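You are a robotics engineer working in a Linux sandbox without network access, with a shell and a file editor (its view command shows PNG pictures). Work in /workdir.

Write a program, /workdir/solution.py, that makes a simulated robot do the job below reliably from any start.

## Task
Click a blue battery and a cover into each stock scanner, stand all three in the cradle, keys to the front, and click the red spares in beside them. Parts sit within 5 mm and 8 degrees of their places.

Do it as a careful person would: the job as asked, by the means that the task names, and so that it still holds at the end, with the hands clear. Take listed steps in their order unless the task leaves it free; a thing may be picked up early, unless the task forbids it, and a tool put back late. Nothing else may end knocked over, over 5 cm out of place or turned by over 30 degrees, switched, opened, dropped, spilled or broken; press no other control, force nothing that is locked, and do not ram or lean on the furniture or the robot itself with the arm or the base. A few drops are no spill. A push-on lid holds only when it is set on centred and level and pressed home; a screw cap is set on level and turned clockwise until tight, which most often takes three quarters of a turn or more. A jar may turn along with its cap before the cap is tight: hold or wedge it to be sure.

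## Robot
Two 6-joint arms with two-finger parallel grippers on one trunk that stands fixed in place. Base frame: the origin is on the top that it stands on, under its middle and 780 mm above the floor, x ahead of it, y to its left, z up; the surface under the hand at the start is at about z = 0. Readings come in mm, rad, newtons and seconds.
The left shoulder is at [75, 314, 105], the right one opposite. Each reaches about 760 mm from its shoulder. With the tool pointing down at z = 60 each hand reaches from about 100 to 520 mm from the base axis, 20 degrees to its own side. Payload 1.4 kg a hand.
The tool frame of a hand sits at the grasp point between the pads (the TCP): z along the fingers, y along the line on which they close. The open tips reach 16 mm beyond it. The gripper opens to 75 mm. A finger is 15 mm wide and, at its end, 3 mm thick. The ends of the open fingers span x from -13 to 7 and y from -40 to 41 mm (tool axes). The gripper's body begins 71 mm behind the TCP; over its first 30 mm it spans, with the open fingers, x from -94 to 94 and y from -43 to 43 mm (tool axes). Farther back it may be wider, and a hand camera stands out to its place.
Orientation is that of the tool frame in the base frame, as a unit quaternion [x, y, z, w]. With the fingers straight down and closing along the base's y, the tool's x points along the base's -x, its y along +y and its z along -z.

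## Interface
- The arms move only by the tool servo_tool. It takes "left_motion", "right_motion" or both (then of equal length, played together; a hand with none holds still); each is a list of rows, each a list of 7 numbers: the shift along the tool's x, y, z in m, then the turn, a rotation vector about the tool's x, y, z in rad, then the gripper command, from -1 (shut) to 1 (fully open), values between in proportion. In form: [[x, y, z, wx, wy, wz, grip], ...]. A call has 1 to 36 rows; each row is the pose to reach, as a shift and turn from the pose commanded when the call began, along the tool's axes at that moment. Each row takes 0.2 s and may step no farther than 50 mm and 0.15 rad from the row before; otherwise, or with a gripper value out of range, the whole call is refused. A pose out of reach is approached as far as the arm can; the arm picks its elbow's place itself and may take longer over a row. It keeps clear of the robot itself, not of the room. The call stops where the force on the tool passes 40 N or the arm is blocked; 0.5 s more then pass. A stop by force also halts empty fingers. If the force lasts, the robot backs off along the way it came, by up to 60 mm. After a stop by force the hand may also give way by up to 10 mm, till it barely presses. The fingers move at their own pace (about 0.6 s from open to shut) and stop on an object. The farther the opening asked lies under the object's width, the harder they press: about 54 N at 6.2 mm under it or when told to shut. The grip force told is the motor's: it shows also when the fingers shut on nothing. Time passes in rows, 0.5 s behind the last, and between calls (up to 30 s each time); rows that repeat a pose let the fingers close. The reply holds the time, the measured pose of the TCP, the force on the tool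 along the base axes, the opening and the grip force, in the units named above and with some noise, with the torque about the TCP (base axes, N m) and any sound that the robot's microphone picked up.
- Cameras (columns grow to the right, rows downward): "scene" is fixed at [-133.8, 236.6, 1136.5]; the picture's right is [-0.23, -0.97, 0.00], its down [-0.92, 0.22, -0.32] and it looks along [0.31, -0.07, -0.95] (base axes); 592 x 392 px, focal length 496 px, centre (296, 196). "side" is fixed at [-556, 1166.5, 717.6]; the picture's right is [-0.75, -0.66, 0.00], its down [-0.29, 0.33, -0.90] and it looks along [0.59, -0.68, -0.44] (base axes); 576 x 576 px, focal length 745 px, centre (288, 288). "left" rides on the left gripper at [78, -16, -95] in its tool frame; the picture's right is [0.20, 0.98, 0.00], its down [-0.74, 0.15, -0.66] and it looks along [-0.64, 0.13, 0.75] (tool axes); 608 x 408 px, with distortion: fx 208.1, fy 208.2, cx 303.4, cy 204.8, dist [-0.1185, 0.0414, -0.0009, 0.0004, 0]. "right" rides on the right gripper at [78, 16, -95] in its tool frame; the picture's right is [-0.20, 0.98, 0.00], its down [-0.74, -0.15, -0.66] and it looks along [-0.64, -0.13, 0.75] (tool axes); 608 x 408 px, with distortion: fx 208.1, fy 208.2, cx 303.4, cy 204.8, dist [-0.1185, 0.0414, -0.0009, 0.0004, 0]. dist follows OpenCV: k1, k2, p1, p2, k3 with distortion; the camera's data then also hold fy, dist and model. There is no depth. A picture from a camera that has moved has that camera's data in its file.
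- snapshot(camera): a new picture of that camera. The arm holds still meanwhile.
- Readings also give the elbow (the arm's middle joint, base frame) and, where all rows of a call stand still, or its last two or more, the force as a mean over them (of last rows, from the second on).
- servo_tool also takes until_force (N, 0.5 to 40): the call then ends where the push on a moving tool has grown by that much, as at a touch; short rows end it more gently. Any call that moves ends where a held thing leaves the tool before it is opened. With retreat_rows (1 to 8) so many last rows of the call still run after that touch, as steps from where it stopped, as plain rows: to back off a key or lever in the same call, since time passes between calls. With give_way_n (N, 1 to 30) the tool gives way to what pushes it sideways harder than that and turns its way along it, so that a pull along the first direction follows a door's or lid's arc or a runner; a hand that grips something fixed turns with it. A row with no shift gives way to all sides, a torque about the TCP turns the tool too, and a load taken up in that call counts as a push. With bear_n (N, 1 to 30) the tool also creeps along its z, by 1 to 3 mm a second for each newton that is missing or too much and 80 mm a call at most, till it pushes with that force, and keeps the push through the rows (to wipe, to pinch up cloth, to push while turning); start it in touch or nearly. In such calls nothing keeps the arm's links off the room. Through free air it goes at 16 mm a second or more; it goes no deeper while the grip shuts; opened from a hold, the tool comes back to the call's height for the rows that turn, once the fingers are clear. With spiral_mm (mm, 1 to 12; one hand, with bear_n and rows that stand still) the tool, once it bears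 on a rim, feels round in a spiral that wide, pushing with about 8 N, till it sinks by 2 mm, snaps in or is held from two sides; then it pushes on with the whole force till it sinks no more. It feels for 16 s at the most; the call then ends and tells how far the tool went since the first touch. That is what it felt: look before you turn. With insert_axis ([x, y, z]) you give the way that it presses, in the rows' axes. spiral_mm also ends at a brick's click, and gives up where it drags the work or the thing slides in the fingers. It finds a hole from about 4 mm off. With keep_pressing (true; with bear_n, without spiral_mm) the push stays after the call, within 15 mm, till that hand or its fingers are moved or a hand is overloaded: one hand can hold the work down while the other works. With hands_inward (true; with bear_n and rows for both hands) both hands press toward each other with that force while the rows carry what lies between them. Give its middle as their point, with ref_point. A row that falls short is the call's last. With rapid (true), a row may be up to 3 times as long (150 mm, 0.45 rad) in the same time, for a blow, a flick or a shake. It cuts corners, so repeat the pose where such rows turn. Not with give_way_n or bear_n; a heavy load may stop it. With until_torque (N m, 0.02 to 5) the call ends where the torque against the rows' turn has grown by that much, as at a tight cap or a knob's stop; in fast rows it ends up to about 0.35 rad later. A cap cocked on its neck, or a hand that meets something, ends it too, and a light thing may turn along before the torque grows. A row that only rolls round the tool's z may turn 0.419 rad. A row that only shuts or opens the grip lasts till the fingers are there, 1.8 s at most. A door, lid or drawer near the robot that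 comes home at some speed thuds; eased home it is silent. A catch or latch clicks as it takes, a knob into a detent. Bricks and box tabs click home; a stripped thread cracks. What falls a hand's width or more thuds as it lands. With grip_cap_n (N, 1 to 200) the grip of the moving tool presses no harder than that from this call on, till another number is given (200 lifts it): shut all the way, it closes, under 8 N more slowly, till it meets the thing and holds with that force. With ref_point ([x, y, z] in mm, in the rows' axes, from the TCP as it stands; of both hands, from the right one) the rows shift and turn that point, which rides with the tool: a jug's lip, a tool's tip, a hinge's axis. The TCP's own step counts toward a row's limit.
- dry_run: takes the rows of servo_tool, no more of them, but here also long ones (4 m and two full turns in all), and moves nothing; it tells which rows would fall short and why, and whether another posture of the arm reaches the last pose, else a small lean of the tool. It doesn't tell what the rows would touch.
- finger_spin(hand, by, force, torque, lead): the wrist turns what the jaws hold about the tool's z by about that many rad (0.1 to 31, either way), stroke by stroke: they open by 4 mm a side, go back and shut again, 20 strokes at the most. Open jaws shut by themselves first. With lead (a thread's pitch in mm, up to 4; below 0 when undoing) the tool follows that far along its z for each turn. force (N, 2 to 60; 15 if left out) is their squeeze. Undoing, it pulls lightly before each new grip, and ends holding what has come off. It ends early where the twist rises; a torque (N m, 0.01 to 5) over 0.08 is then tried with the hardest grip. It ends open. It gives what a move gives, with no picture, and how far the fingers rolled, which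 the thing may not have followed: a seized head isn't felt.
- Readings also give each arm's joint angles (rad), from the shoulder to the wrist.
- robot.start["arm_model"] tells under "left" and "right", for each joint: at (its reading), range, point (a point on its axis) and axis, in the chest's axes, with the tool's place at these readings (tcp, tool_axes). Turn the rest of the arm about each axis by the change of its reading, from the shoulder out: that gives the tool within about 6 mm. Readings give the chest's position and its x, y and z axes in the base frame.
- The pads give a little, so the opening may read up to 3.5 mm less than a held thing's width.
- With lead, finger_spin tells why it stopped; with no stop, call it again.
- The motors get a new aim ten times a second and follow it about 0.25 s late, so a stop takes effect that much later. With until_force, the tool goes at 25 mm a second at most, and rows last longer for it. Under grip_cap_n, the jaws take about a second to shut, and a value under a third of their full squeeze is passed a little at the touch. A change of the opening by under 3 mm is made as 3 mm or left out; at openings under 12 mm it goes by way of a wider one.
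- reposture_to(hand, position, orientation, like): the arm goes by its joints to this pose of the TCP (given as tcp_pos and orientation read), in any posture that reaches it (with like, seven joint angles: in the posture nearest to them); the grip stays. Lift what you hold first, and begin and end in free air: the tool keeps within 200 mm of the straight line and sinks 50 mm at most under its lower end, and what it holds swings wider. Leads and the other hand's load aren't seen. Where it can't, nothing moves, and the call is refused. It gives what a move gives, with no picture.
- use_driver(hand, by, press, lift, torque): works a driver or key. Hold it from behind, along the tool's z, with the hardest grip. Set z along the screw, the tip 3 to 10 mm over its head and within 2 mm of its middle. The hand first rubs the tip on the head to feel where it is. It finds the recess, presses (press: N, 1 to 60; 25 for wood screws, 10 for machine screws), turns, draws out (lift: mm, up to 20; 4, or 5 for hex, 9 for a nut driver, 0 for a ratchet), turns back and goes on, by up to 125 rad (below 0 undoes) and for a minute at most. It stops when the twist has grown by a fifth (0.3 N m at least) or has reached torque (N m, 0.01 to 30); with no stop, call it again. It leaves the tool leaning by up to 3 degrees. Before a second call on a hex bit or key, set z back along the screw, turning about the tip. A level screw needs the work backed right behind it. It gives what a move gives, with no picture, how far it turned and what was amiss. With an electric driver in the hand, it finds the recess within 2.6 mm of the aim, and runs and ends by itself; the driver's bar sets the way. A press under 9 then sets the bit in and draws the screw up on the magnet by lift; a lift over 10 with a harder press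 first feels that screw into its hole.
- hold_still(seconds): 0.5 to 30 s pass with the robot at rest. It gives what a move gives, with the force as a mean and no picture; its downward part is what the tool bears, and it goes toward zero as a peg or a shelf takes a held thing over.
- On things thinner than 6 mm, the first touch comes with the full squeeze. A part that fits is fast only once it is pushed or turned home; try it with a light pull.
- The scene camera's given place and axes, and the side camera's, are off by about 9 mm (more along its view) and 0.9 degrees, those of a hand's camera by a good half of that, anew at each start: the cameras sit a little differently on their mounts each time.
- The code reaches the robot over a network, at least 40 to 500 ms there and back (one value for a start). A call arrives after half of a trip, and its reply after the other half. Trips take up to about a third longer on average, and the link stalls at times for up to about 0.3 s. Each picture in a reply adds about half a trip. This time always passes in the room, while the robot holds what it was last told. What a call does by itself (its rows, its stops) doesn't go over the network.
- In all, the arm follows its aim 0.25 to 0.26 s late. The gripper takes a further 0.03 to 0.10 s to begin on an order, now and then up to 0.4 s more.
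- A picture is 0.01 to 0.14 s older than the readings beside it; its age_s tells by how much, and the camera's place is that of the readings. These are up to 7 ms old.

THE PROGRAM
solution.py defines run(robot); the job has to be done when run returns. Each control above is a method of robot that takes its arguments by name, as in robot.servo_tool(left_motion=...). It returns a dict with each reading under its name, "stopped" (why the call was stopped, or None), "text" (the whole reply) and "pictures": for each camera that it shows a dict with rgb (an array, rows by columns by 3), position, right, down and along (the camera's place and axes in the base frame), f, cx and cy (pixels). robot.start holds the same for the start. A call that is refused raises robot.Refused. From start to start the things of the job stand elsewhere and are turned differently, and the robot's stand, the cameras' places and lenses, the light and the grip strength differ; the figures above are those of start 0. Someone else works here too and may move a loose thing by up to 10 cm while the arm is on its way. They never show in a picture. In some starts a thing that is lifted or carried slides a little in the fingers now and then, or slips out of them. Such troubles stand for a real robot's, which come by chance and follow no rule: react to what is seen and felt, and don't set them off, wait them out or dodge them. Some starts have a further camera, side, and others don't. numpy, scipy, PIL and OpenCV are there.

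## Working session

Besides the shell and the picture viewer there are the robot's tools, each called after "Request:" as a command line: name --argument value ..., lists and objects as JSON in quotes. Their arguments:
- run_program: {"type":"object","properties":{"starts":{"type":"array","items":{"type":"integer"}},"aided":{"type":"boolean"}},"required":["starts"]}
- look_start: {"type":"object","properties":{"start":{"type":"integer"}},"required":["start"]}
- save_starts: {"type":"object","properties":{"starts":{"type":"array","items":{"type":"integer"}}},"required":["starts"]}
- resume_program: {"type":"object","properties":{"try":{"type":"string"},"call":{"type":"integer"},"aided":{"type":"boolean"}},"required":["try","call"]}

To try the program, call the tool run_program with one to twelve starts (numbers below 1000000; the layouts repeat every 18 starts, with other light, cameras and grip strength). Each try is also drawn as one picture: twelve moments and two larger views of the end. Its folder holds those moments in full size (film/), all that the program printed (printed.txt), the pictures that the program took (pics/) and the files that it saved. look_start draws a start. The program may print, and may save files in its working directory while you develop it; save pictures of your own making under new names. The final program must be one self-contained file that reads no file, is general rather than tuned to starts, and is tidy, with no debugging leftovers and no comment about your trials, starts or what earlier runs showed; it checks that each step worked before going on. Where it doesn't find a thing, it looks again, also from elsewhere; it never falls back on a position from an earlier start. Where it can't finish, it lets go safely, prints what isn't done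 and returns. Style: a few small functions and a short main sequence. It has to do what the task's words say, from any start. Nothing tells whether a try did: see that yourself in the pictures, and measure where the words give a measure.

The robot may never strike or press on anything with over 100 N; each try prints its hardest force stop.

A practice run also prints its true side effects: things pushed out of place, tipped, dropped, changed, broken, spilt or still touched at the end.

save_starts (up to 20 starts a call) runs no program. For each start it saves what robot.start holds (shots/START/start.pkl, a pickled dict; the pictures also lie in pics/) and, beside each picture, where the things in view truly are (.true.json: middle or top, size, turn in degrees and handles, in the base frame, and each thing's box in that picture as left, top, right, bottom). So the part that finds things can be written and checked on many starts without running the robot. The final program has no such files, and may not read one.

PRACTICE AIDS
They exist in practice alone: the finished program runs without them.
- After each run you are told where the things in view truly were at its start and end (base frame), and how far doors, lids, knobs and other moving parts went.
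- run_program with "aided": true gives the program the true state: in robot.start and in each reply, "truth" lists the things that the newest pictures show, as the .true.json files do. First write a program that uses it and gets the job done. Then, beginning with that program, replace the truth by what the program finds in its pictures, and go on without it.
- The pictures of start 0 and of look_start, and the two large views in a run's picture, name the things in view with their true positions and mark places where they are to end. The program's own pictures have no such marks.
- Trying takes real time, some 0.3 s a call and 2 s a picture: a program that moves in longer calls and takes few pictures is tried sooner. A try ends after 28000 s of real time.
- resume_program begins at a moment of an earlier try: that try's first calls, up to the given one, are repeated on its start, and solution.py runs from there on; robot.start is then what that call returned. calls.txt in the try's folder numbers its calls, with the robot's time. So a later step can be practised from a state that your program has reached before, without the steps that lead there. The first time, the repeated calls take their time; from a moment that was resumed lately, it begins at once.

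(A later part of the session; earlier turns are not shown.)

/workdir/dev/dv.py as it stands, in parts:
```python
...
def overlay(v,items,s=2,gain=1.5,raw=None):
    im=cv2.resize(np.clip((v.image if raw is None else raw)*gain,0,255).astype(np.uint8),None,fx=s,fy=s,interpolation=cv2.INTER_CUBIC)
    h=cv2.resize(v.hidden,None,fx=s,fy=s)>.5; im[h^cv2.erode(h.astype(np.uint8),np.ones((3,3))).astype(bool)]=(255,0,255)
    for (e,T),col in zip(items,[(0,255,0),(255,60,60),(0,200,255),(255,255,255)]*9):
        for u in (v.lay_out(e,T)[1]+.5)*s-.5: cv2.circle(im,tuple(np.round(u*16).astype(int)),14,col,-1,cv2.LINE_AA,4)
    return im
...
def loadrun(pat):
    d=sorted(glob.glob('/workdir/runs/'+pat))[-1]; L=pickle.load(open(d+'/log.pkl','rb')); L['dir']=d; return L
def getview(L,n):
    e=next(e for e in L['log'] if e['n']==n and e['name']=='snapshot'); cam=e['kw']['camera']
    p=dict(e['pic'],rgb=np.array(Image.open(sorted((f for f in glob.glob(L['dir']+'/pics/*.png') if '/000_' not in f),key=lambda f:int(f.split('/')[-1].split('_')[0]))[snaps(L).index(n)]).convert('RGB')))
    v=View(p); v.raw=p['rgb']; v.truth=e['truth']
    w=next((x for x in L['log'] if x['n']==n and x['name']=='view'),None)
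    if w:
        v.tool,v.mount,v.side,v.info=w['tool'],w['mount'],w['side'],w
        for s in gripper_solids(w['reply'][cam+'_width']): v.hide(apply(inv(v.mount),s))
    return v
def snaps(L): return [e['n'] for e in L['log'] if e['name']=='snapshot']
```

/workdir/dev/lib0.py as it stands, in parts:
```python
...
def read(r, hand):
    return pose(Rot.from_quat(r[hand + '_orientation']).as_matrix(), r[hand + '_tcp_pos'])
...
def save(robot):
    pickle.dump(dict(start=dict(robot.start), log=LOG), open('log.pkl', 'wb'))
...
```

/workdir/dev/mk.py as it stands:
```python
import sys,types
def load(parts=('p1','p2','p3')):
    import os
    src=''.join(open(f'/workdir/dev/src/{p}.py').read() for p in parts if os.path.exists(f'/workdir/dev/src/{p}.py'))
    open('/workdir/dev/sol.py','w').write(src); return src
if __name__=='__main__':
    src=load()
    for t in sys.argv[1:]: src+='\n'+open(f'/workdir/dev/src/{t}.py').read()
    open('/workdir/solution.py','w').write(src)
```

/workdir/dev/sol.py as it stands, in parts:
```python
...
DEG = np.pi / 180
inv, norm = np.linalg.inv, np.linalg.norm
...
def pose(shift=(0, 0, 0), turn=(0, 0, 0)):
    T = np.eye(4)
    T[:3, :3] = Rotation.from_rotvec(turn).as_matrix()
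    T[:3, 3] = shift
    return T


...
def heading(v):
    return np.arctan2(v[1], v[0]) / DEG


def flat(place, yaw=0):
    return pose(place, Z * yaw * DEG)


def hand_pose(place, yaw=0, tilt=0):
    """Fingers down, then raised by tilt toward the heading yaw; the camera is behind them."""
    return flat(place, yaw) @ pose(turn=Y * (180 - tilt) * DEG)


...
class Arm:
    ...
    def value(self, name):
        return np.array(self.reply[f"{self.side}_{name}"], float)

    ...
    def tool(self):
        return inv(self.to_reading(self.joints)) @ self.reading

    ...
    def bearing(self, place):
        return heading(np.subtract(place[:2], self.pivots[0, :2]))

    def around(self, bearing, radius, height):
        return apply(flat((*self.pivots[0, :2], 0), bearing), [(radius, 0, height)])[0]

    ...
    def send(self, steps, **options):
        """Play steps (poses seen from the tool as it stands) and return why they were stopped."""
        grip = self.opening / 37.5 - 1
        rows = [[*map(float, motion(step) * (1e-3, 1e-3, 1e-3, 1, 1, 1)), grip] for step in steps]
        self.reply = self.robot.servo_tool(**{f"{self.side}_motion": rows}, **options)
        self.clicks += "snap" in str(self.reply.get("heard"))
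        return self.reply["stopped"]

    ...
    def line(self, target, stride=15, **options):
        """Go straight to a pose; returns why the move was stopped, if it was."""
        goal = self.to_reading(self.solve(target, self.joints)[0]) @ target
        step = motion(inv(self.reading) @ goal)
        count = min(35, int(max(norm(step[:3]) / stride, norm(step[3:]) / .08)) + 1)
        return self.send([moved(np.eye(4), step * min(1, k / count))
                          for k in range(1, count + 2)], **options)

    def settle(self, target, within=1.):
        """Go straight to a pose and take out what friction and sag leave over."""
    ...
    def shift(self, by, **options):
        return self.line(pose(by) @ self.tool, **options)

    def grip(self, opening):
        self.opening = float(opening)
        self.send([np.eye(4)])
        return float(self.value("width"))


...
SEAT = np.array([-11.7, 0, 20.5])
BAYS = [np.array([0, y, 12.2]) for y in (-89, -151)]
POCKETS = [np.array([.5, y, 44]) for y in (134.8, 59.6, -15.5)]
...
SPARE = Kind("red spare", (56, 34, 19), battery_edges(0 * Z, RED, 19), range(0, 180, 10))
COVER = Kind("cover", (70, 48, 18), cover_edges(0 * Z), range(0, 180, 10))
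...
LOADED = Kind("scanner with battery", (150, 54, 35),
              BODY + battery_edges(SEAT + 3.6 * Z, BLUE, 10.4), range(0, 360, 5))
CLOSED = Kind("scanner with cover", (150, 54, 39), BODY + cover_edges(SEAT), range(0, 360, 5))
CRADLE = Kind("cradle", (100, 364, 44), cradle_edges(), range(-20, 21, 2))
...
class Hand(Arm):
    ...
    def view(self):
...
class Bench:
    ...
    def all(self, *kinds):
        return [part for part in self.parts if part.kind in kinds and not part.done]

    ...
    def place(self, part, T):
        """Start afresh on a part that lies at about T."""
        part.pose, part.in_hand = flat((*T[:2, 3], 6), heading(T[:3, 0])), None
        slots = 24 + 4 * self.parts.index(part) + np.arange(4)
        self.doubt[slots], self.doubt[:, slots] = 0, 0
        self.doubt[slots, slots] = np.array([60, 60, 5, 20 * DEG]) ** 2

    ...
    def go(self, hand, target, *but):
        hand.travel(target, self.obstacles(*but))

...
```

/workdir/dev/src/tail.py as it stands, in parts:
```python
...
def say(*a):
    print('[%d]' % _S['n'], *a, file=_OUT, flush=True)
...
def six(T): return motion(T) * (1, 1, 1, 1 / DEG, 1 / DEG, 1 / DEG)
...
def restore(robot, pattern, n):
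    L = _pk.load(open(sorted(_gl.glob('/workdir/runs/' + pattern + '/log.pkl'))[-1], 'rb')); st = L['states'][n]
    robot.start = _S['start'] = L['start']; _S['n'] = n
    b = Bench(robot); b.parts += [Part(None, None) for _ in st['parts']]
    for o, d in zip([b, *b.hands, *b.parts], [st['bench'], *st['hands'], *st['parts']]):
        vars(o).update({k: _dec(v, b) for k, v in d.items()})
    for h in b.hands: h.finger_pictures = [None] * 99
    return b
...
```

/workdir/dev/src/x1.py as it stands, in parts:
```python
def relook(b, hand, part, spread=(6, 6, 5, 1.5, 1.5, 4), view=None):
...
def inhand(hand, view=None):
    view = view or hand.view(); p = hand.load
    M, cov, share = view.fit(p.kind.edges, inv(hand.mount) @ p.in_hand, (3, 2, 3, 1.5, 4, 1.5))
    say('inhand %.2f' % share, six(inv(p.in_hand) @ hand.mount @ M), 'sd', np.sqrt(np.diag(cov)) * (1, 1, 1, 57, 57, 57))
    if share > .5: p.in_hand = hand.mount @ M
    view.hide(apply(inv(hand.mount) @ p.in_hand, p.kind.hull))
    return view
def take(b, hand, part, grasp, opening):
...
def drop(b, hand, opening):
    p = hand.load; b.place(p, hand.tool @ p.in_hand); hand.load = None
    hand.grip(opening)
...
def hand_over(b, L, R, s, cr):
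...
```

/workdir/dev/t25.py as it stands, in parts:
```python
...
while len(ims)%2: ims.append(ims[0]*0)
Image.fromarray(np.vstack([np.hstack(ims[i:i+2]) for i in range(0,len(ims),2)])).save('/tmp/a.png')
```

Request:
resume_program --try "011_start6" --call 92 --aided true

```text
start 6: the program ran to its end; ended at 197 s after 40 calls; force stops 0; side effects: cover is still touched; picture: runs/015_start6/film.png
truly, at the start (base frame, mm): stock scanner middle [425.0, 535.0, 21.0], turned -88.0 degrees; stock scanner middle [423.0, 635.0, 21.0], turned -93.0 degrees; stock scanner middle [263.0, 585.0, 21.0], turned -89.0 degrees; scanner battery middle [217.0, -160.0, 15.0], turned -87.0 degrees; scanner battery middle [219.0, -240.0, 15.0], turned -94.0 degrees; scanner battery middle [289.0, -153.0, 15.0], turned 94.0 degrees; spare battery middle [301.0, -240.0, 18.0], turned -92.0 degrees; spare battery middle [381.0, -160.0, 18.0], turned -85.0 degrees; battery cover middle [381.0, -245.0, 17.0], turned -90.0 degrees; battery cover middle [467.0, -162.0, 17.0], turned -90.0 degrees; battery cover middle [469.0, -245.0, 17.0], turned -90.0 degrees; rubber stamp middle [250.0, -320.0, 39.0], turned -90.0 degrees; price checker middle [612.0, -345.0, 104.0], turned -90.0 degrees; block of goods-in forms middle [265.0, -460.0, 5.0], turned -90.0 degrees; scanner cradle middle [243.0, 270.0, 30.0], turned -90.0 degrees; shampoo bottle middle [655.0, -181.0, 160.0], turned -88.0 degrees
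truly, at the end (base frame, mm): stock scanner middle [425.0, 535.0, 21.0], turned -88.0 degrees; stock scanner middle [423.0, 635.0, 21.0], turned -93.0 degrees; stock scanner middle [237.0, -6.0, 21.0], turned -180.0 degrees; scanner battery middle [237.0, 6.0, 35.0], turned 0.0 degrees; scanner battery middle [219.0, -240.0, 15.0], turned -94.0 degrees; scanner battery middle [289.0, -153.0, 15.0], turned 94.0 degrees; spare battery middle [301.0, -240.0, 18.0], turned -92.0 degrees; spare battery middle [381.0, -160.0, 18.0], turned -85.0 degrees; battery cover middle [236.0, 8.0, 55.0], turned 0.0 degrees; battery cover middle [467.0, -162.0, 17.0], turned -90.0 degrees; battery cover middle [469.0, -245.0, 17.0], turned -90.0 degrees; scanner cradle middle [243.0, 270.0, 30.0], turned -90.0 degrees; kit board middle [345.0, 200.0, 4.0], turned -90.0 degrees; leaflet middle [408.0, 237.0, 133.0], turned -89.0 degrees; rubber stamp middle [250.0, -320.0, 39.0], turned -90.0 degrees; conditioner bottle middle [577.0, 409.0, 161.0], turned -90.0 degrees
hover [([237.0, 9.0, 44.0], [34.0, 54.0], 2, 0.0)]
1.5 4 [-1.  -1.3  3.1] None [([237.0, 8.0, 38.0], [28.0, 48.0], 2, 0.0)]
1.5 12 [-0.3  1.2 11.1] None [([237.0, 8.0, 38.0], [28.0, 48.0], 1, 0.0)]
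1.5 20 [-0.8  2.9 20.5] None [([237.0, 8.0, 37.0], [28.0, 46.0], 0, 1.0)]
1.5 30 [ 1.5  3.5 29.6] None [([237.0, 7.0, 37.0], [28.0, 46.0], 0, 1.0)]
more [ 0.4  2.  30.8] None [([237.0, 7.0, 37.0], [28.0, 46.0], 0, 1.0)]
hover [([236.0, 7.0, 43.0], [33.0, 53.0], 2, 0.0)]
2.5 4 [0.3 0.  4.4] None [([237.0, 7.0, 38.0], [28.0, 48.0], 1, 0.0)]
2.5 12 [-0.2 -0.6 10.6] None [([237.0, 7.0, 38.0], [28.0, 47.0], 1, 0.0)]
2.5 20 [ 0.8  3.1 20.6] None [([237.0, 7.0, 37.0], [28.0, 46.0], 0, 1.0)]
2.5 30 [-0.2  3.3 29.4] None [([237.0, 6.0, 37.0], [28.0, 46.0], 0, 1.0)]
more [ 1.8  3.3 30.3] None [([237.0, 6.0, 37.0], [28.0, 46.0], 0, 1.0)]
```

```bash
cd /workdir/dev; cat > src/x2.py <<'E'
def tr(): return [(t['centre'], t['foot_top_z'], t.get('tilt'), t['yaw']) for t in _S['truth'] if abs(t['centre'][1]) < 30]
def run(robot):
    b = restore(robot, '011*', 109); L, R = b.hands
    s = b.all(CLOSED)[0]; R.grip(0)
    for dx, dy in ((0, 0), (26, 0), (-20, 0), (0, 18), (0, -18)):
        top = s.pose @ flat(SEAT, 180) @ hand_pose((dx, dy, 18))
        R.settle(pose(24 * Z) @ top); R.line(pose(8 * Z) @ top, until_force=6)
        R.send([np.eye(4)] * 12, bear_n=30); h = R.reply.get('heard'); R.view(); print(dx, dy, R.value('ft_force'), h, tr()[2:])
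        if h: return
        R.send([pose(k * Z) for k in range(1, 12)]); h = R.reply.get('heard'); R.view(); print('more', R.value('ft_force'), h, tr()[2:])
        if h: return
        R.shift(30 * Z)
E
python3 mk.py x1 x2 tail
```

```text
(no output)
```

Request:
resume_program --try "011_start6" --call 109 --aided true

```text
start 6: the program ran to its end; ended at 227 s after 42 calls; force stops 5, the hardest at 43 N; side effects: none; picture: runs/016_start6/film.png
truly, at the start (base frame, mm): stock scanner middle [425.0, 535.0, 21.0], turned -88.0 degrees; stock scanner middle [423.0, 635.0, 21.0], turned -93.0 degrees; stock scanner middle [263.0, 585.0, 21.0], turned -89.0 degrees; scanner battery middle [217.0, -160.0, 15.0], turned -87.0 degrees; scanner battery middle [219.0, -240.0, 15.0], turned -94.0 degrees; scanner battery middle [289.0, -153.0, 15.0], turned 94.0 degrees; spare battery middle [301.0, -240.0, 18.0], turned -92.0 degrees; spare battery middle [381.0, -160.0, 18.0], turned -85.0 degrees; battery cover middle [381.0, -245.0, 17.0], turned -90.0 degrees; battery cover middle [467.0, -162.0, 17.0], turned -90.0 degrees; battery cover middle [469.0, -245.0, 17.0], turned -90.0 degrees; rubber stamp middle [250.0, -320.0, 39.0], turned -90.0 degrees; price checker middle [612.0, -345.0, 104.0], turned -90.0 degrees; block of goods-in forms middle [265.0, -460.0, 5.0], turned -90.0 degrees; scanner cradle middle [243.0, 270.0, 30.0], turned -90.0 degrees; shampoo bottle middle [655.0, -181.0, 160.0], turned -88.0 degrees
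truly, at the end (base frame, mm): stock scanner middle [425.0, 535.0, 21.0], turned -88.0 degrees; stock scanner middle [423.0, 635.0, 21.0], turned -93.0 degrees; stock scanner middle [237.0, -7.0, 21.0], turned -180.0 degrees; scanner battery middle [219.0, -240.0, 15.0], turned -94.0 degrees; scanner battery middle [289.0, -153.0, 15.0], turned 94.0 degrees; spare battery middle [301.0, -240.0, 18.0], turned -92.0 degrees; spare battery middle [381.0, -160.0, 18.0], turned -85.0 degrees; battery cover middle [238.0, 4.0, 37.0], turned 0.0 degrees; battery cover middle [467.0, -162.0, 17.0], turned -90.0 degrees; battery cover middle [469.0, -245.0, 17.0], turned -90.0 degrees; scanner cradle middle [243.0, 270.0, 30.0], turned -90.0 degrees; kit board middle [345.0, 200.0, 4.0], turned -90.0 degrees; leaflet middle [408.0, 237.0, 133.0], turned -89.0 degrees; rubber stamp middle [250.0, -320.0, 39.0], turned -90.0 degrees; flip lid middle [584.0, 131.0, 60.0], turned to 0.0 degrees (shut 0.0, open 165.0); conditioner bottle middle [577.0, 409.0, 161.0], turned -90.0 degrees
truly, parts that move: flip lid turns from 0 (shut) to 165 (open) degrees: 0 at the start, 0 to 0 on the way, 0 at the end
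0 0 [-0.6  3.4 29.5] None []
more [ 0.2  1.2 13.9] None []
26 0 [-0.2  2.9 29.7] None []
more [ 0.5  2.7 15.2] None []
-20 0 [-0.8  3.2 29.4] None []
more [-0.4  1.5 14.9] None []
0 18 [-0.2  3.4 29.9] None []
more [-0.2  2.5 15.2] None []
0 -18 [-0.5  3.4 29.5] None []
more [ 0.2  1.  14.6] None []
```

```bash
cd /workdir/dev; cat > src/x2.py <<'E'
def tr(): return [(t['centre'], t['foot_top_z'], t.get('tilt'), t['yaw']) for t in _S['truth'] if abs(t['centre'][1]) < 30]
def run(robot):
    b = restore(robot, '011*', 69); L, R = b.hands
    s = b.all(LOADED)[0]; R.shift(30 * Z); R.grip(60)
    p = min(b.all(COVER), key=lambda p: p.pose[0, 3])
    take(b, R, p, hand_pose((0, 0, 21)), 64)
    seat = lambda: s.pose @ flat(SEAT, 180)
    b.go(R, pose(44 * Z) @ seat() @ inv(p.in_hand))
    for hh in (8, 4):
        relook(b, R, s, view=inhand(R))
        R.settle(pose((14 + hh) * Z) @ seat() @ inv(p.in_hand), .6)
    R.settle(pose(6 * Z) @ seat() @ inv(p.in_hand), .6)
    for n in (4, 8, 12, 16, 20, 30):
        R.send([np.eye(4)] * 12, bear_n=n); h = R.reply.get('heard'); R.view(); print(n, R.value('ft_force'), h, tr())
    R.shift(40 * Z); R.view(); print(tr())
E
python3 mk.py x1 x2 tail
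```

```text
(no output)
```

Request:
resume_program --try "011_start6" --call 69 --aided true

```text
start 6: the program ran to its end; ended at 174 s after 43 calls; force stops 0; side effects: cover is still touched; picture: runs/017_start6/film.png
truly, at the start (base frame, mm): stock scanner middle [425.0, 535.0, 21.0], turned -88.0 degrees; stock scanner middle [423.0, 635.0, 21.0], turned -93.0 degrees; stock scanner middle [263.0, 585.0, 21.0], turned -89.0 degrees; scanner battery middle [217.0, -160.0, 15.0], turned -87.0 degrees; scanner battery middle [219.0, -240.0, 15.0], turned -94.0 degrees; scanner battery middle [289.0, -153.0, 15.0], turned 94.0 degrees; spare battery middle [301.0, -240.0, 18.0], turned -92.0 degrees; spare battery middle [381.0, -160.0, 18.0], turned -85.0 degrees; battery cover middle [381.0, -245.0, 17.0], turned -90.0 degrees; battery cover middle [467.0, -162.0, 17.0], turned -90.0 degrees; battery cover middle [469.0, -245.0, 17.0], turned -90.0 degrees; rubber stamp middle [250.0, -320.0, 39.0], turned -90.0 degrees; price checker middle [612.0, -345.0, 104.0], turned -90.0 degrees; block of goods-in forms middle [265.0, -460.0, 5.0], turned -90.0 degrees; scanner cradle middle [243.0, 270.0, 30.0], turned -90.0 degrees; shampoo bottle middle [655.0, -181.0, 160.0], turned -88.0 degrees
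truly, at the end (base frame, mm): stock scanner middle [425.0, 535.0, 21.0], turned -88.0 degrees; stock scanner middle [423.0, 635.0, 21.0], turned -93.0 degrees; stock scanner middle [238.0, -2.0, 38.0], turned -180.0 degrees; scanner battery middle [219.0, -240.0, 15.0], turned -94.0 degrees; scanner battery middle [289.0, -153.0, 15.0], turned 94.0 degrees; spare battery middle [301.0, -240.0, 18.0], turned -92.0 degrees; spare battery middle [381.0, -160.0, 18.0], turned -85.0 degrees; battery cover middle [238.0, 10.0, 55.0], turned 0.0 degrees; battery cover middle [467.0, -162.0, 17.0], turned -90.0 degrees; battery cover middle [469.0, -245.0, 17.0], turned -90.0 degrees; scanner cradle middle [243.0, 270.0, 30.0], turned -90.0 degrees; kit board middle [345.0, 200.0, 4.0], turned -90.0 degrees; leaflet middle [408.0, 237.0, 133.0], turned -89.0 degrees; rubber stamp middle [250.0, -320.0, 39.0], turned -90.0 degrees; conditioner bottle middle [577.0, 409.0, 161.0], turned -90.0 degrees; flip lid middle [584.0, 131.0, 60.0], turned to 0.0 degrees (shut 0.0, open 165.0)
truly, parts that move: flip lid turns from 0 (shut) to 165 (open) degrees: 0 at the start, 0 to 0 on the way, 0 at the end
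4 [0.3 1.5 6. ] None [([237.0, -4.0, 21.0], [8.0, 33.0], 0, -180.0), ([237.0, 7.0, 36.0], [29.0, 43.0], 0, 0.0), ([237.0, 7.0, 38.0], [28.0, 48.0], 1, 0.0)]
8 [0.2 2.3 9.3] None [([237.0, -4.0, 21.0], [8.0, 33.0], 0, -180.0), ([237.0, 7.0, 36.0], [29.0, 43.0], 0, 0.0), ([237.0, 7.0, 38.0], [28.0, 48.0], 1, 0.0)]
12 [ 0.7  2.8 12.7] None [([237.0, -5.0, 20.0], [8.0, 33.0], 0, -180.0), ([237.0, 7.0, 36.0], [29.0, 43.0], 0, 0.0), ([237.0, 7.0, 38.0], [28.0, 48.0], 1, 0.0)]
16 [-0.1  2.6 17.7] snap [([237.0, -5.0, 20.0], [8.0, 33.0], 0, -180.0), ([237.0, 7.0, 36.0], [29.0, 43.0], 0, 1.0), ([237.0, 7.0, 37.0], [28.0, 46.0], 0, 0.0)]
20 [ 0.1  2.3 20.6] None [([237.0, -5.0, 20.0], [8.0, 33.0], 0, -180.0), ([237.0, 7.0, 36.0], [29.0, 43.0], 0, 1.0), ([237.0, 7.0, 37.0], [28.0, 46.0], 0, 0.0)]
30 [-0.1  2.7 28.9] None [([237.0, -5.0, 20.0], [8.0, 33.0], 0, -180.0), ([237.0, 7.0, 36.0], [29.0, 43.0], 0, 1.0), ([237.0, 7.0, 37.0], [28.0, 46.0], 0, 0.0)]
[([238.0, -2.0, 38.0], [26.0, 51.0], 0, -180.0), ([238.0, 10.0, 54.0], [47.0, 61.0], 0, 0.0), ([238.0, 10.0, 55.0], [46.0, 64.0], 0, 0.0)]
```

```bash
cd /workdir/dev; cat > src/x3.py <<'E'
def tr(): return [(t['name'][-3:], t['centre'], t.get('tilt'), t['yaw']) for t in _S['truth'] if abs(t['centre'][1]) < 30]
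def face(b, R, p, yaw=None):
    yaw = R.bearing(p.pose[:3, 3]) if yaw is None else yaw
    if abs((heading(p.pose[:3, 0]) - yaw + 180) % 360 - 180) > 90: b.place(p, p.pose @ flat(0 * Z, 180))
def put(b, R, p, T, op):
    b.go(R, pose(35 * Z) @ T @ inv(p.in_hand)); R.settle(pose(25 * Z) @ T @ inv(p.in_hand))
    R.line(pose(-8 * Z) @ T @ inv(p.in_hand), until_force=6); drop(b, R, op); R.shift(50 * Z)
def flip(b, R, p, h):
    op = p.kind.size[1] + 14; face(b, R, p); T = p.pose; bear = R.bearing(T[:3, 3])
    take(b, R, p, hand_pose((0, 0, h)), op)
    put(b, R, p, flat(T[:3, 3], bear + 90), op)
    b.place(p, p.pose @ flat(0 * Z, 180))
def try_in(b, R, s, p, h, keep=False, tilt=0):
    op = p.kind.size[1] + 14
    take(b, R, p, hand_pose((0, 0, h), 0, tilt), op)
    seat = lambda: s.pose @ flat(SEAT, 180); up = 14 if p.kind is COVER else 4
    b.go(R, pose((up + 30) * Z) @ seat() @ inv(p.in_hand))
    for hh in (8, 4):
        relook(b, R, s, view=inhand(R))
        R.settle(pose((up + hh) * Z) @ seat() @ inv(p.in_hand), .6)
    R.line(pose(-5 * Z) @ seat() @ inv(p.in_hand), until_force=5); c = R.clicks
    for n in (12, 20, 30):
        R.send([np.eye(4)] * 12, bear_n=n, insert_axis=[float(x) for x in R.tool[:3, :3].T @ -Z]); R.view(); print(p.kind.name, n, R.reply.get('heard'), tr())
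        if R.clicks > c: break
    R.shift((n * .45) * Z)
    if R.clicks > c or keep:
        drop(b, R, op); p.done = True; p.share = 0; R.shift(50 * Z)
    else: R.shift(40 * Z)
    return R.clicks > c
E
cat > src/x2.py <<'E'
def run(robot):
    b = restore(robot, '011*', 74); L, R = b.hands
    s = b.all(LOADED)[0]
    p = min(b.all(COVER), key=lambda p: p.pose[0, 3]); T = p.pose
    flip(b, R, p, 21)
    if try_in(b, R, s, p, 21): return
    put(b, R, p, flat((330, -60, 0), 45), 62); p.done = True
    for p in b.all(COVER):
        T = p.pose
        if try_in(b, R, s, p, 21, tilt=10): return
        put(b, R, p, T, 62)
E
python3 mk.py x1 x3 x2 tail
```

```text
(no output)
```

Request:
resume_program --try "011_start6" --call 74 --aided true

```text
start 6: the program ran to its end; ended at 213 s after 53 calls; force stops 0; side effects: cover is still touched; stocktake leaflet is still touched; picture: runs/018_start6/film.png
truly, at the start (base frame, mm): stock scanner middle [425.0, 535.0, 21.0], turned -88.0 degrees; stock scanner middle [423.0, 635.0, 21.0], turned -93.0 degrees; stock scanner middle [263.0, 585.0, 21.0], turned -89.0 degrees; scanner battery middle [217.0, -160.0, 15.0], turned -87.0 degrees; scanner battery middle [219.0, -240.0, 15.0], turned -94.0 degrees; scanner battery middle [289.0, -153.0, 15.0], turned 94.0 degrees; spare battery middle [301.0, -240.0, 18.0], turned -92.0 degrees; spare battery middle [381.0, -160.0, 18.0], turned -85.0 degrees; battery cover middle [381.0, -245.0, 17.0], turned -90.0 degrees; battery cover middle [467.0, -162.0, 17.0], turned -90.0 degrees; battery cover middle [469.0, -245.0, 17.0], turned -90.0 degrees; rubber stamp middle [250.0, -320.0, 39.0], turned -90.0 degrees; price checker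 middle [612.0, -345.0, 104.0], turned -90.0 degrees; block of goods-in forms middle [265.0, -460.0, 5.0], turned -90.0 degrees; scanner cradle middle [243.0, 270.0, 30.0], turned -90.0 degrees; shampoo bottle middle [655.0, -181.0, 160.0], turned -88.0 degrees
truly, at the end (base frame, mm): stock scanner middle [425.0, 535.0, 21.0], turned -88.0 degrees; stock scanner middle [423.0, 635.0, 21.0], turned -93.0 degrees; stock scanner middle [237.0, -4.0, 21.0], turned -180.0 degrees; scanner battery middle [237.0, 8.0, 35.0], turned 0.0 degrees; scanner battery middle [219.0, -240.0, 15.0], turned -94.0 degrees; scanner battery middle [289.0, -153.0, 15.0], turned 94.0 degrees; spare battery middle [301.0, -240.0, 18.0], turned -92.0 degrees; spare battery middle [381.0, -160.0, 18.0], turned -85.0 degrees; battery cover middle [323.0, -46.0, 39.0], turned 137.0 degrees; battery cover middle [467.0, -162.0, 17.0], turned -90.0 degrees; battery cover middle [469.0, -245.0, 17.0], turned -90.0 degrees; scanner cradle middle [243.0, 270.0, 30.0], turned -90.0 degrees; kit board middle [345.0, 200.0, 4.0], turned -90.0 degrees; leaflet middle [416.0, 235.0, 133.0], turned -87.0 degrees; rubber stamp middle [250.0, -320.0, 39.0], turned -90.0 degrees; conditioner bottle middle [584.0, 131.0, 161.0], turned -90.0 degrees
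truly, parts that move: flip lid turns from 0 (shut) to 165 (open) degrees: 0 at the start, 0 to 0 on the way, 0 at the end
cover 12 None [('ner', [237.0, -4.0, 20.0], 0, -180.0), ('ery', [237.0, 8.0, 35.0], 0, 0.0), ('ver', [236.0, 5.0, 42.0], 1, -180.0)]
cover 20 None [('ner', [237.0, -4.0, 20.0], 0, -180.0), ('ery', [237.0, 8.0, 35.0], 0, 0.0), ('ver', [237.0, 5.0, 41.0], 1, -180.0)]
cover 30 None [('ner', [237.0, -4.0, 20.0], 0, -180.0), ('ery', [237.0, 8.0, 35.0], 0, 0.0), ('ver', [236.0, 4.0, 39.0], 4, -180.0)]
y", line 864, in run
    put(b, R, p, flat((330, -60, 0), 45), 62); p.done = True
    ~~~^^^^^^^^^^^^^^^^^^^^^^^^^^^^^^^^^^^^^^
  File "solution.py", line 833, in put
    b.go(R, pose(35 * Z) @ T @ inv(p.in_hand)); R.settle(pose(25 * Z) @ T @ inv(p.in_hand))
                                                ~~~~~~~~^^^^^^^^^^^^^^^^^^^^^^^^^^^^^^^^^^^
  File "solution.py", line 289, in settle
    raise Trouble(f"the {self.side} arm was stopped: {stopped}")
<run_path>.Trouble: the right arm was stopped: stopped in row 2 (right hand): the arm was blocked; the commanded pose is now the measured one
```

```bash
cd /workdir/dev; grep -v "^\[[0-9]*\]     " ../runs/018_start6/dev.txt | cut -c1-200 | head -24; rm -f /tmp/a.png; python3 - <<'E'
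from dv import *
L=loadrun('018*'); print(snaps(L))
for e in L['log']:
    if e['name']=='snapshot': print(e['n'],[(t['centre'],t.get('tilt'),t['yaw']) for t in e['truth'] if 'cover' in t['name'] and t['centre'][0]<440])
E
cat > t26.py <<'E'
from dv import *
import sys
L=loadrun(sys.argv[1]); ns=[int(x) for x in sys.argv[2:]]
ims=[]
for n in ns:
    v=getview(L,n); items=[]
    for e in L['log']:
        if e['name']=='fit' and e['pic'][0]==n and e['share']>.4:
            items.append((globals()[e['kind']].edges if e['kind'] else e['edges'],e['T']))
    im=overlay(v,items[-3:],s=2.6,gain=1.7,raw=v.raw.astype(float))[:800,480:1100].copy(); cv2.putText(im,str(n),(5,25),0,.9,(255,255,255),2); ims.append(im)
while len(ims)%3: ims.append(ims[0]*0)
Image.fromarray(np.vstack([np.hstack(ims[i:i+3]) for i in range(0,len(ims),3)])).save('/tmp/a.png')
E
```

```text
[77] look cover True share 0.98 [ 378.2 -258.3    7.8   -1.8] moved [-0.9 -0.  -0.2  0.1] res [ 0.1 -0.1 -0.1 -0.4 -0.3 -0. ] dq [-2.5 -0.6  0.7  1.  -0.2  3. ]
[79] look cover True share 0.96 [ 378.5 -257.9    7.6   -1.7] moved [ 0.2  0.4 -0.1  0.1] res [ 0.  -0.1 -0.  -0.4  0.  -0.1] dq [-2.6 -0.6  0.7  1.  -0.4  2.9]
[84] look cover True share 0.83 [ 378.4 -257.3    7.9   -1.8] moved [-0.1  0.6  0.2 -0. ] res [ 0.  -0.1 -0.  -0.4 -0.  -0.1] dq [-2.6 -0.5  0.6  0.9 -0.5  2.8]
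[85] width 46.8 58.8 vs plan [-1.   0.5  0.7 -0.3  0.   0.1]
[86] inhand 0.89 [ 0.  -1.2 -0.1 -0.5  0.1 -0.2] sd [0.2 0.2 0.2 0.5 0.3 0.3]
[88] inhand 0.84 [-0.  -0.1 -0.  -0.2  0.1 -0.1] sd [0.2 0.2 0.2 0.5 0.3 0.3]
[97] look cover True share 0.70 [ 375.5 -262.3    5.2  -82.5] moved [ 3.  -3.1 -0.8  0.1] res [ 0.   0.1 -0.   0.4 -0.1  0.1] dq [-2.5 -0.3  0.8  1.3 -0.4  2.7]
[99] look cover True share 0.72 [ 374.  -262.2    4.6  -82.3] moved [-0.2 -1.4 -0.6  0.1] res [ 0.   0.1 -0.   0.4 -0.1  0.1] dq [-2.5 -0.3  0.8  1.5 -0.4  2.8]
[103] lost 0.5853658536585366
[103] look cover True share 0.59 [ 373.8 -261.9    4.8  -82.1] moved [-0.4 -0.2  0.2  0.2] res [-0.   0.   0.   0.1  0.   0.1] dq [-2.5 -0.3  0.9  1.5 -0.2  2.8]
[104] width 46.8 58.8 vs plan [-1.4  0.2  1.1  0.3  0.2  0.3]
[105] inhand 0.60 [-0.2 -0.5  0.7 -0.2  0.1 -0.4] sd [0.2 0.2 0.2 0.6 0.2 0.4]
[107] inhand 0.68 [-0.  -0.1  0.  -0.2  0.1 -0.2] sd [0.2 0.2 0.2 0.5 0.2 0.3]
[110] inhand 0.80 [ 0.2  0.1 -0.1  0.1 -0.   0.2] sd [0.2 0.2 0.2 0.5 0.2 0.3]
[110] lost 0.6
[110] look scanner with battery True share 0.60 [247.5  -8.7  11.9 -91.2] moved [-0.  -0.8 -0.2  0.2] res [-0.1  0.1  0.3  0.6  0.7  0.1] dq [-2.6 -0.4  0.8  1.3  0.5  2.8]
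[114] inhand 0.76 [ 0.8 -0.3 -0.7 -0.2 -0.7 -0.2] sd [0.2 0.2 0.2 0.6 0.3 0.3]
[114] look scanner with battery True share 1.00 [247.2  -8.9  11.8 -91.3] moved [ 0.2 -0.3 -0.1 -0.1] res [-0.2 -0.   0.6 -0.   0.8  0. ] dq [-2.6 -0.4  0.7  1.3  0.6  2.7]
[127] Traceback (most recent call last):
  File "solution.py", line 954, in run
    _main(_Proxy(robot))
    ~~~~~^^^^^^^^^^^^^^^
  File "solution.py", line 864, in run
    put(b, R, p, flat((330, -60, 0), 45), 62); p.done = True
[77, 79, 84, 86, 88, 97, 99, 103, 105, 107, 110, 114, 119, 121, 123]
77 [([381.0, -245.0, 17.0], 0, -90.0)]
79 [([381.0, -245.0, 17.0], 0, -90.0)]
84 [([381.0, -245.0, 17.0], 0, -90.0)]
86 [([381.0, -246.0, 17.0], 0, -90.0)]
88 [([381.0, -246.0, 55.0], 0, -90.0)]
97 [([383.0, -249.0, 17.0], 0, 9.0)]
99 [([383.0, -249.0, 17.0], 0, 9.0)]
103 [([383.0, -249.0, 17.0], 0, 9.0)]
105 [([384.0, -249.0, 17.0], 0, 9.0)]
107 [([384.0, -249.0, 57.0], 0, 9.0)]
110 [([240.0, 7.0, 82.0], 1, 180.0)]
114 [([238.0, 7.0, 59.0], 1, -180.0)]
119 [([236.0, 5.0, 42.0], 1, -180.0)]
121 [([237.0, 5.0, 41.0], 1, -180.0)]
123 [([236.0, 4.0, 39.0], 4, -180.0)]
```

```bash
cd /workdir/dev; rm -f /tmp/a.png; python3 t26.py '018*' 79 88 99 107 110 114
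```

```text
(no output)
```

View /tmp/a.png

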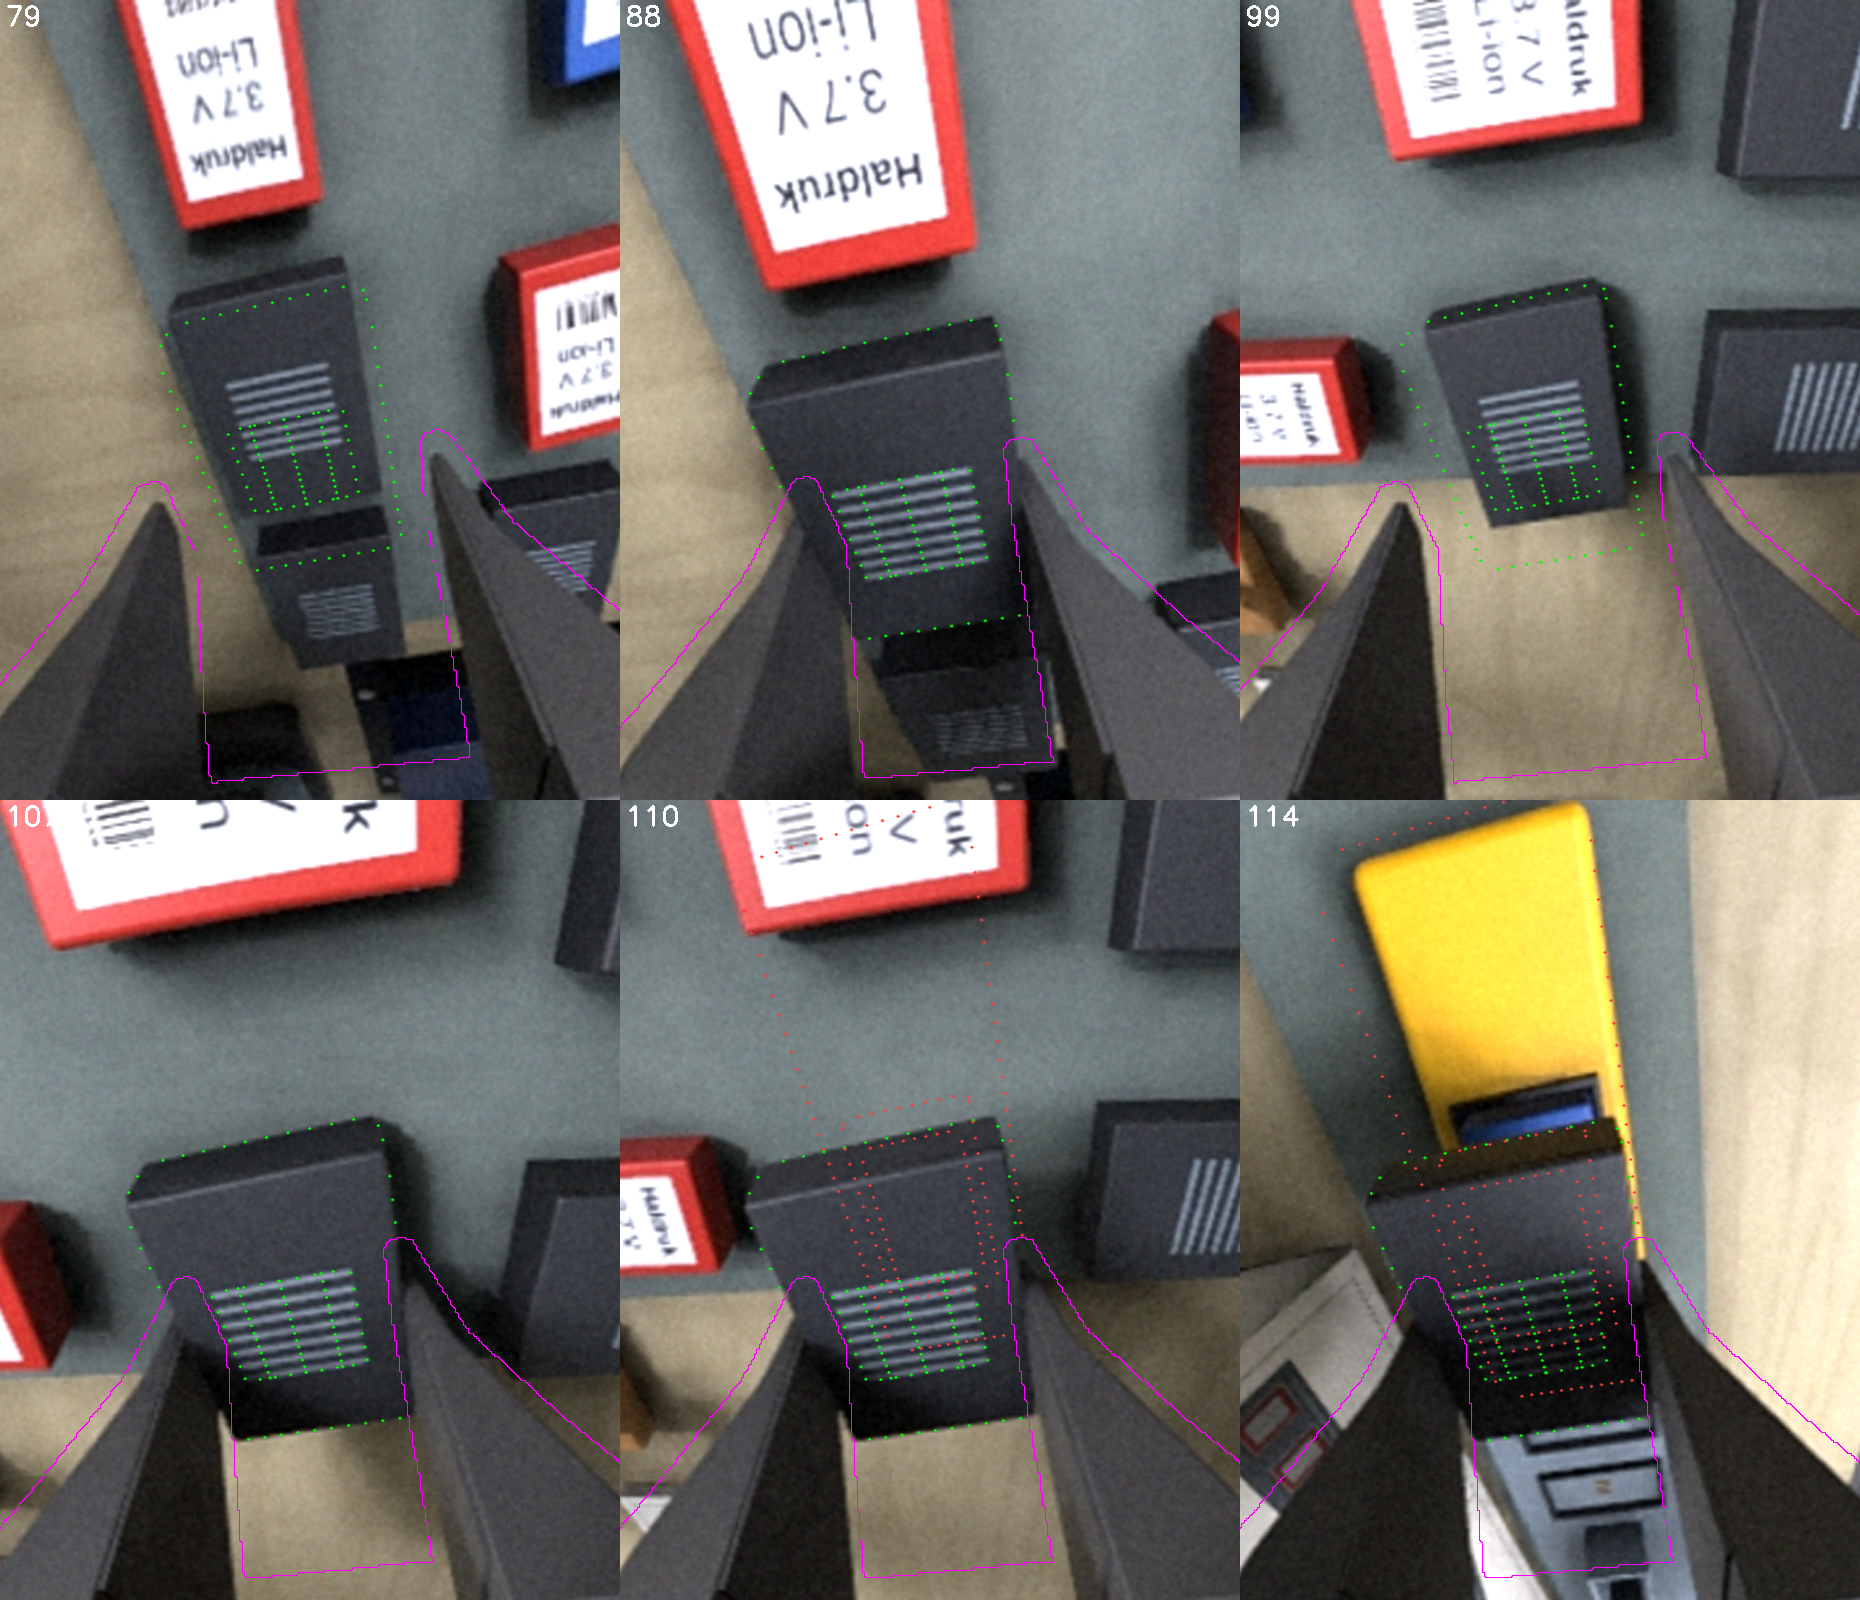

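```bash
cd /workdir/dev; ls ../runs/018_start6/pics | head -8; python3 - <<'E'
s=open('dv.py').read()
s=s.replace("key=lambda f:int(f.split('/')[-1].split('_')[0]))[snaps(L).index(n)]","key=lambda f:int(f.split('/')[-1].split('_')[0]))[snaps(L).index(n)-len(snaps(L))]")
open('dv.py','w').write(s)
s=open('src/x3.py').read()
s=s.replace("""    for hh in (8, 4):
        relook(b, R, s, view=inhand(R))
        R.settle(pose((up + hh) * Z) @ seat() @ inv(p.in_hand), .6)
""","""    for hh in (up + 6, 9, 8):
        relook(b, R, s, view=inhand(R))
        R.settle(pose(hh * Z) @ seat() @ inv(p.in_hand), .6)
""").replace("""until_force=5); c = R.clicks
""","""until_force=5); c = R.clicks
    if six(inv(seat()) @ R.tool @ p.in_hand)[2] > 2.5: R.send([np.eye(4)] * 4, bear_n=8, spiral_mm=4)
""")
open('src/x3.py','w').write(s)
E
cat > src/x2.py <<'E'
def run(robot):
    b = restore(robot, '018*', 107); L, R = b.hands
    s = b.all(LOADED)[0]; p = R.load; T = p.pose
    if try_in(b, R, s, p, 21): return
    put(b, R, p, flat((370, -255, 6), 0), 62); p.done = True
    for p in b.all(COVER):
        T = p.pose
        if try_in(b, R, s, p, 21, tilt=10): return
        put(b, R, p, T, 62)
E
sed -i 's/^    take(b, R, p, hand_pose((0, 0, h), 0, tilt), op)/    if not R.load: take(b, R, p, hand_pose((0, 0, h), 0, tilt), op)/' src/x3.py
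python3 mk.py x1 x3 x2 tail
```

```text
093_right.json
093_right.png
097_right.json
097_right.png
099_right.json
099_right.png
105_right.json
105_right.png
```

Request:
resume_program --try "018_start6" --call 107 --aided true

```text
start 6: the program ran to its end; ended at 269 s after 67 calls; force stops 0; side effects: none; picture: runs/019_start6/film.png
truly, at the start (base frame, mm): stock scanner middle [425.0, 535.0, 21.0], turned -88.0 degrees; stock scanner middle [423.0, 635.0, 21.0], turned -93.0 degrees; stock scanner middle [263.0, 585.0, 21.0], turned -89.0 degrees; scanner battery middle [217.0, -160.0, 15.0], turned -87.0 degrees; scanner battery middle [219.0, -240.0, 15.0], turned -94.0 degrees; scanner battery middle [289.0, -153.0, 15.0], turned 94.0 degrees; spare battery middle [301.0, -240.0, 18.0], turned -92.0 degrees; spare battery middle [381.0, -160.0, 18.0], turned -85.0 degrees; battery cover middle [381.0, -245.0, 17.0], turned -90.0 degrees; battery cover middle [467.0, -162.0, 17.0], turned -90.0 degrees; battery cover middle [469.0, -245.0, 17.0], turned -90.0 degrees; rubber stamp middle [250.0, -320.0, 39.0], turned -90.0 degrees; price checker middle [612.0, -345.0, 104.0], turned -90.0 degrees; block of goods-in forms middle [265.0, -460.0, 5.0], turned -90.0 degrees; scanner cradle middle [243.0, 270.0, 30.0], turned -90.0 degrees; shampoo bottle middle [655.0, -181.0, 160.0], turned -88.0 degrees
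truly, at the end (base frame, mm): stock scanner middle [425.0, 535.0, 21.0], turned -88.0 degrees; stock scanner middle [423.0, 635.0, 21.0], turned -93.0 degrees; stock scanner middle [237.0, -5.0, 21.0], turned -180.0 degrees; scanner battery middle [237.0, 7.0, 35.0], turned 0.0 degrees; scanner battery middle [219.0, -240.0, 15.0], turned -94.0 degrees; scanner battery middle [289.0, -153.0, 15.0], turned 94.0 degrees; spare battery middle [301.0, -240.0, 18.0], turned -92.0 degrees; spare battery middle [381.0, -160.0, 18.0], turned -85.0 degrees; battery cover middle [375.0, -241.0, 17.0], turned 91.0 degrees; battery cover middle [467.0, -162.0, 17.0], turned -90.0 degrees; battery cover middle [237.0, 7.0, 37.0], turned -1.0 degrees; scanner cradle middle [243.0, 270.0, 30.0], turned -90.0 degrees; kit board middle [345.0, 200.0, 4.0], turned -90.0 degrees; leaflet middle [408.0, 237.0, 133.0], turned -89.0 degrees; rubber stamp middle [250.0, -320.0, 39.0], turned -90.0 degrees; conditioner bottle middle [577.0, 409.0, 161.0], turned -90.0 degrees
truly, parts that move: price checker switch slides from 0 (shut) to 14 (open) mm: 0 at the start, 0 to 0 on the way, 0 at the end
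cover 12 None [('ner', [237.0, -4.0, 21.0], 0, -180.0), ('ery', [237.0, 8.0, 35.0], 0, 0.0), ('ver', [237.0, 7.0, 37.0], 0, -180.0)]
cover 20 None [('ner', [237.0, -5.0, 20.0], 0, -180.0), ('ery', [237.0, 7.0, 35.0], 0, 0.0), ('ver', [237.0, 7.0, 37.0], 0, -180.0)]
cover 30 None [('ner', [237.0, -5.0, 20.0], 0, -180.0), ('ery', [237.0, 7.0, 35.0], 0, 0.0), ('ver', [237.0, 7.0, 37.0], 0, -180.0)]
cover 12 None [('ner', [237.0, -5.0, 20.0], 0, -180.0), ('ery', [237.0, 7.0, 35.0], 0, 0.0), ('ver', [237.0, 7.0, 38.0], 1, 0.0)]
cover 20 snap [('ner', [237.0, -5.0, 20.0], 0, -180.0), ('ery', [237.0, 7.0, 35.0], 0, 0.0), ('ver', [237.0, 7.0, 37.0], 0, 0.0)]
```

```bash
cd /workdir/dev
tail -1 ../runs/019_start6/calls.txt; cat > src/x2.py <<'E'
def tr(y=0): return [(t['name'][-3:], t['centre'], t.get('tilt'), t['yaw']) for t in _S['truth'] if abs(t['centre'][1] - y) < 30 and t['centre'][0] < 290]
def run(robot):
    b = restore(robot, '019*', 174); L, R = b.hands; cr = b.all(CRADLE)[0]
    s = b.all(LOADED)[0]; s.kind = CLOSED
    hand_over(b, L, R, s, cr)
    for k in (0, 1, 2):
        seat = lambda: cr.pose @ pose(POCKETS[k] + (0, 0, 75 - 32), Y * 90 * DEG) @ pose(-10.25 * Z)
        b.go(L, pose(55 * Z) @ seat() @ inv(s.in_hand))
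        relook(b, L, cr, view=inhand(L))
        L.settle(pose(40 * Z) @ seat() @ inv(s.in_hand), .6)
        L.line(pose(-8 * Z) @ seat() @ inv(s.in_hand), until_force=8)
        c = L.clicks
        L.send([np.eye(4)] * 14, bear_n=28, insert_axis=[float(x) for x in L.tool[:3, :3].T @ -Z]); h = L.reply.get('heard'); L.view(); print('pocket', k, h, tr(404 - 75 * k))
        L.shift(12 * Z)
        if h or k == 2: break
        L.shift(50 * Z)
    L.grip(75); L.load = None; s.in_hand = None; s.pose = seat(); L.shift(50 * Z)
    b.go(L, hand_pose(L.around(50, 230, 150), 50, 10))
    p = min(b.all(SPARE), key=lambda p: p.pose[0, 3])
    take(b, R, p, hand_pose((0, 0, 24), 90, 33), 72)
    for k in (0, 1):
        seat = lambda: cr.pose @ flat(BAYS[k])
        b.go(R, pose(30 * Z) @ seat() @ inv(p.in_hand))
        for hh in (12, 8):
            relook(b, R, cr, view=inhand(R))
            R.settle(pose(hh * Z) @ seat() @ inv(p.in_hand), .6)
        R.line(pose(-5 * Z) @ seat() @ inv(p.in_hand), until_force=5); ax = [float(x) for x in R.tool[:3, :3].T @ -Z]
        say('rel', six(inv(seat()) @ R.tool @ p.in_hand))
        if six(inv(seat()) @ R.tool @ p.in_hand)[2] > 2.5: R.send([np.eye(4)] * 4, bear_n=8, spiral_mm=4, insert_axis=ax)
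        c = R.clicks
        for n in (12, 20, 30):
            R.send([np.eye(4)] * 12, bear_n=n, insert_axis=ax); R.view(); print('bay', k, n, R.reply.get('heard'), tr(181 - 62 * k))
            if R.clicks > c: return
        R.shift(50 * Z)
E
python3 mk.py x1 x3 x2 tail
```

```text
174 269.0 s servo_tool
```

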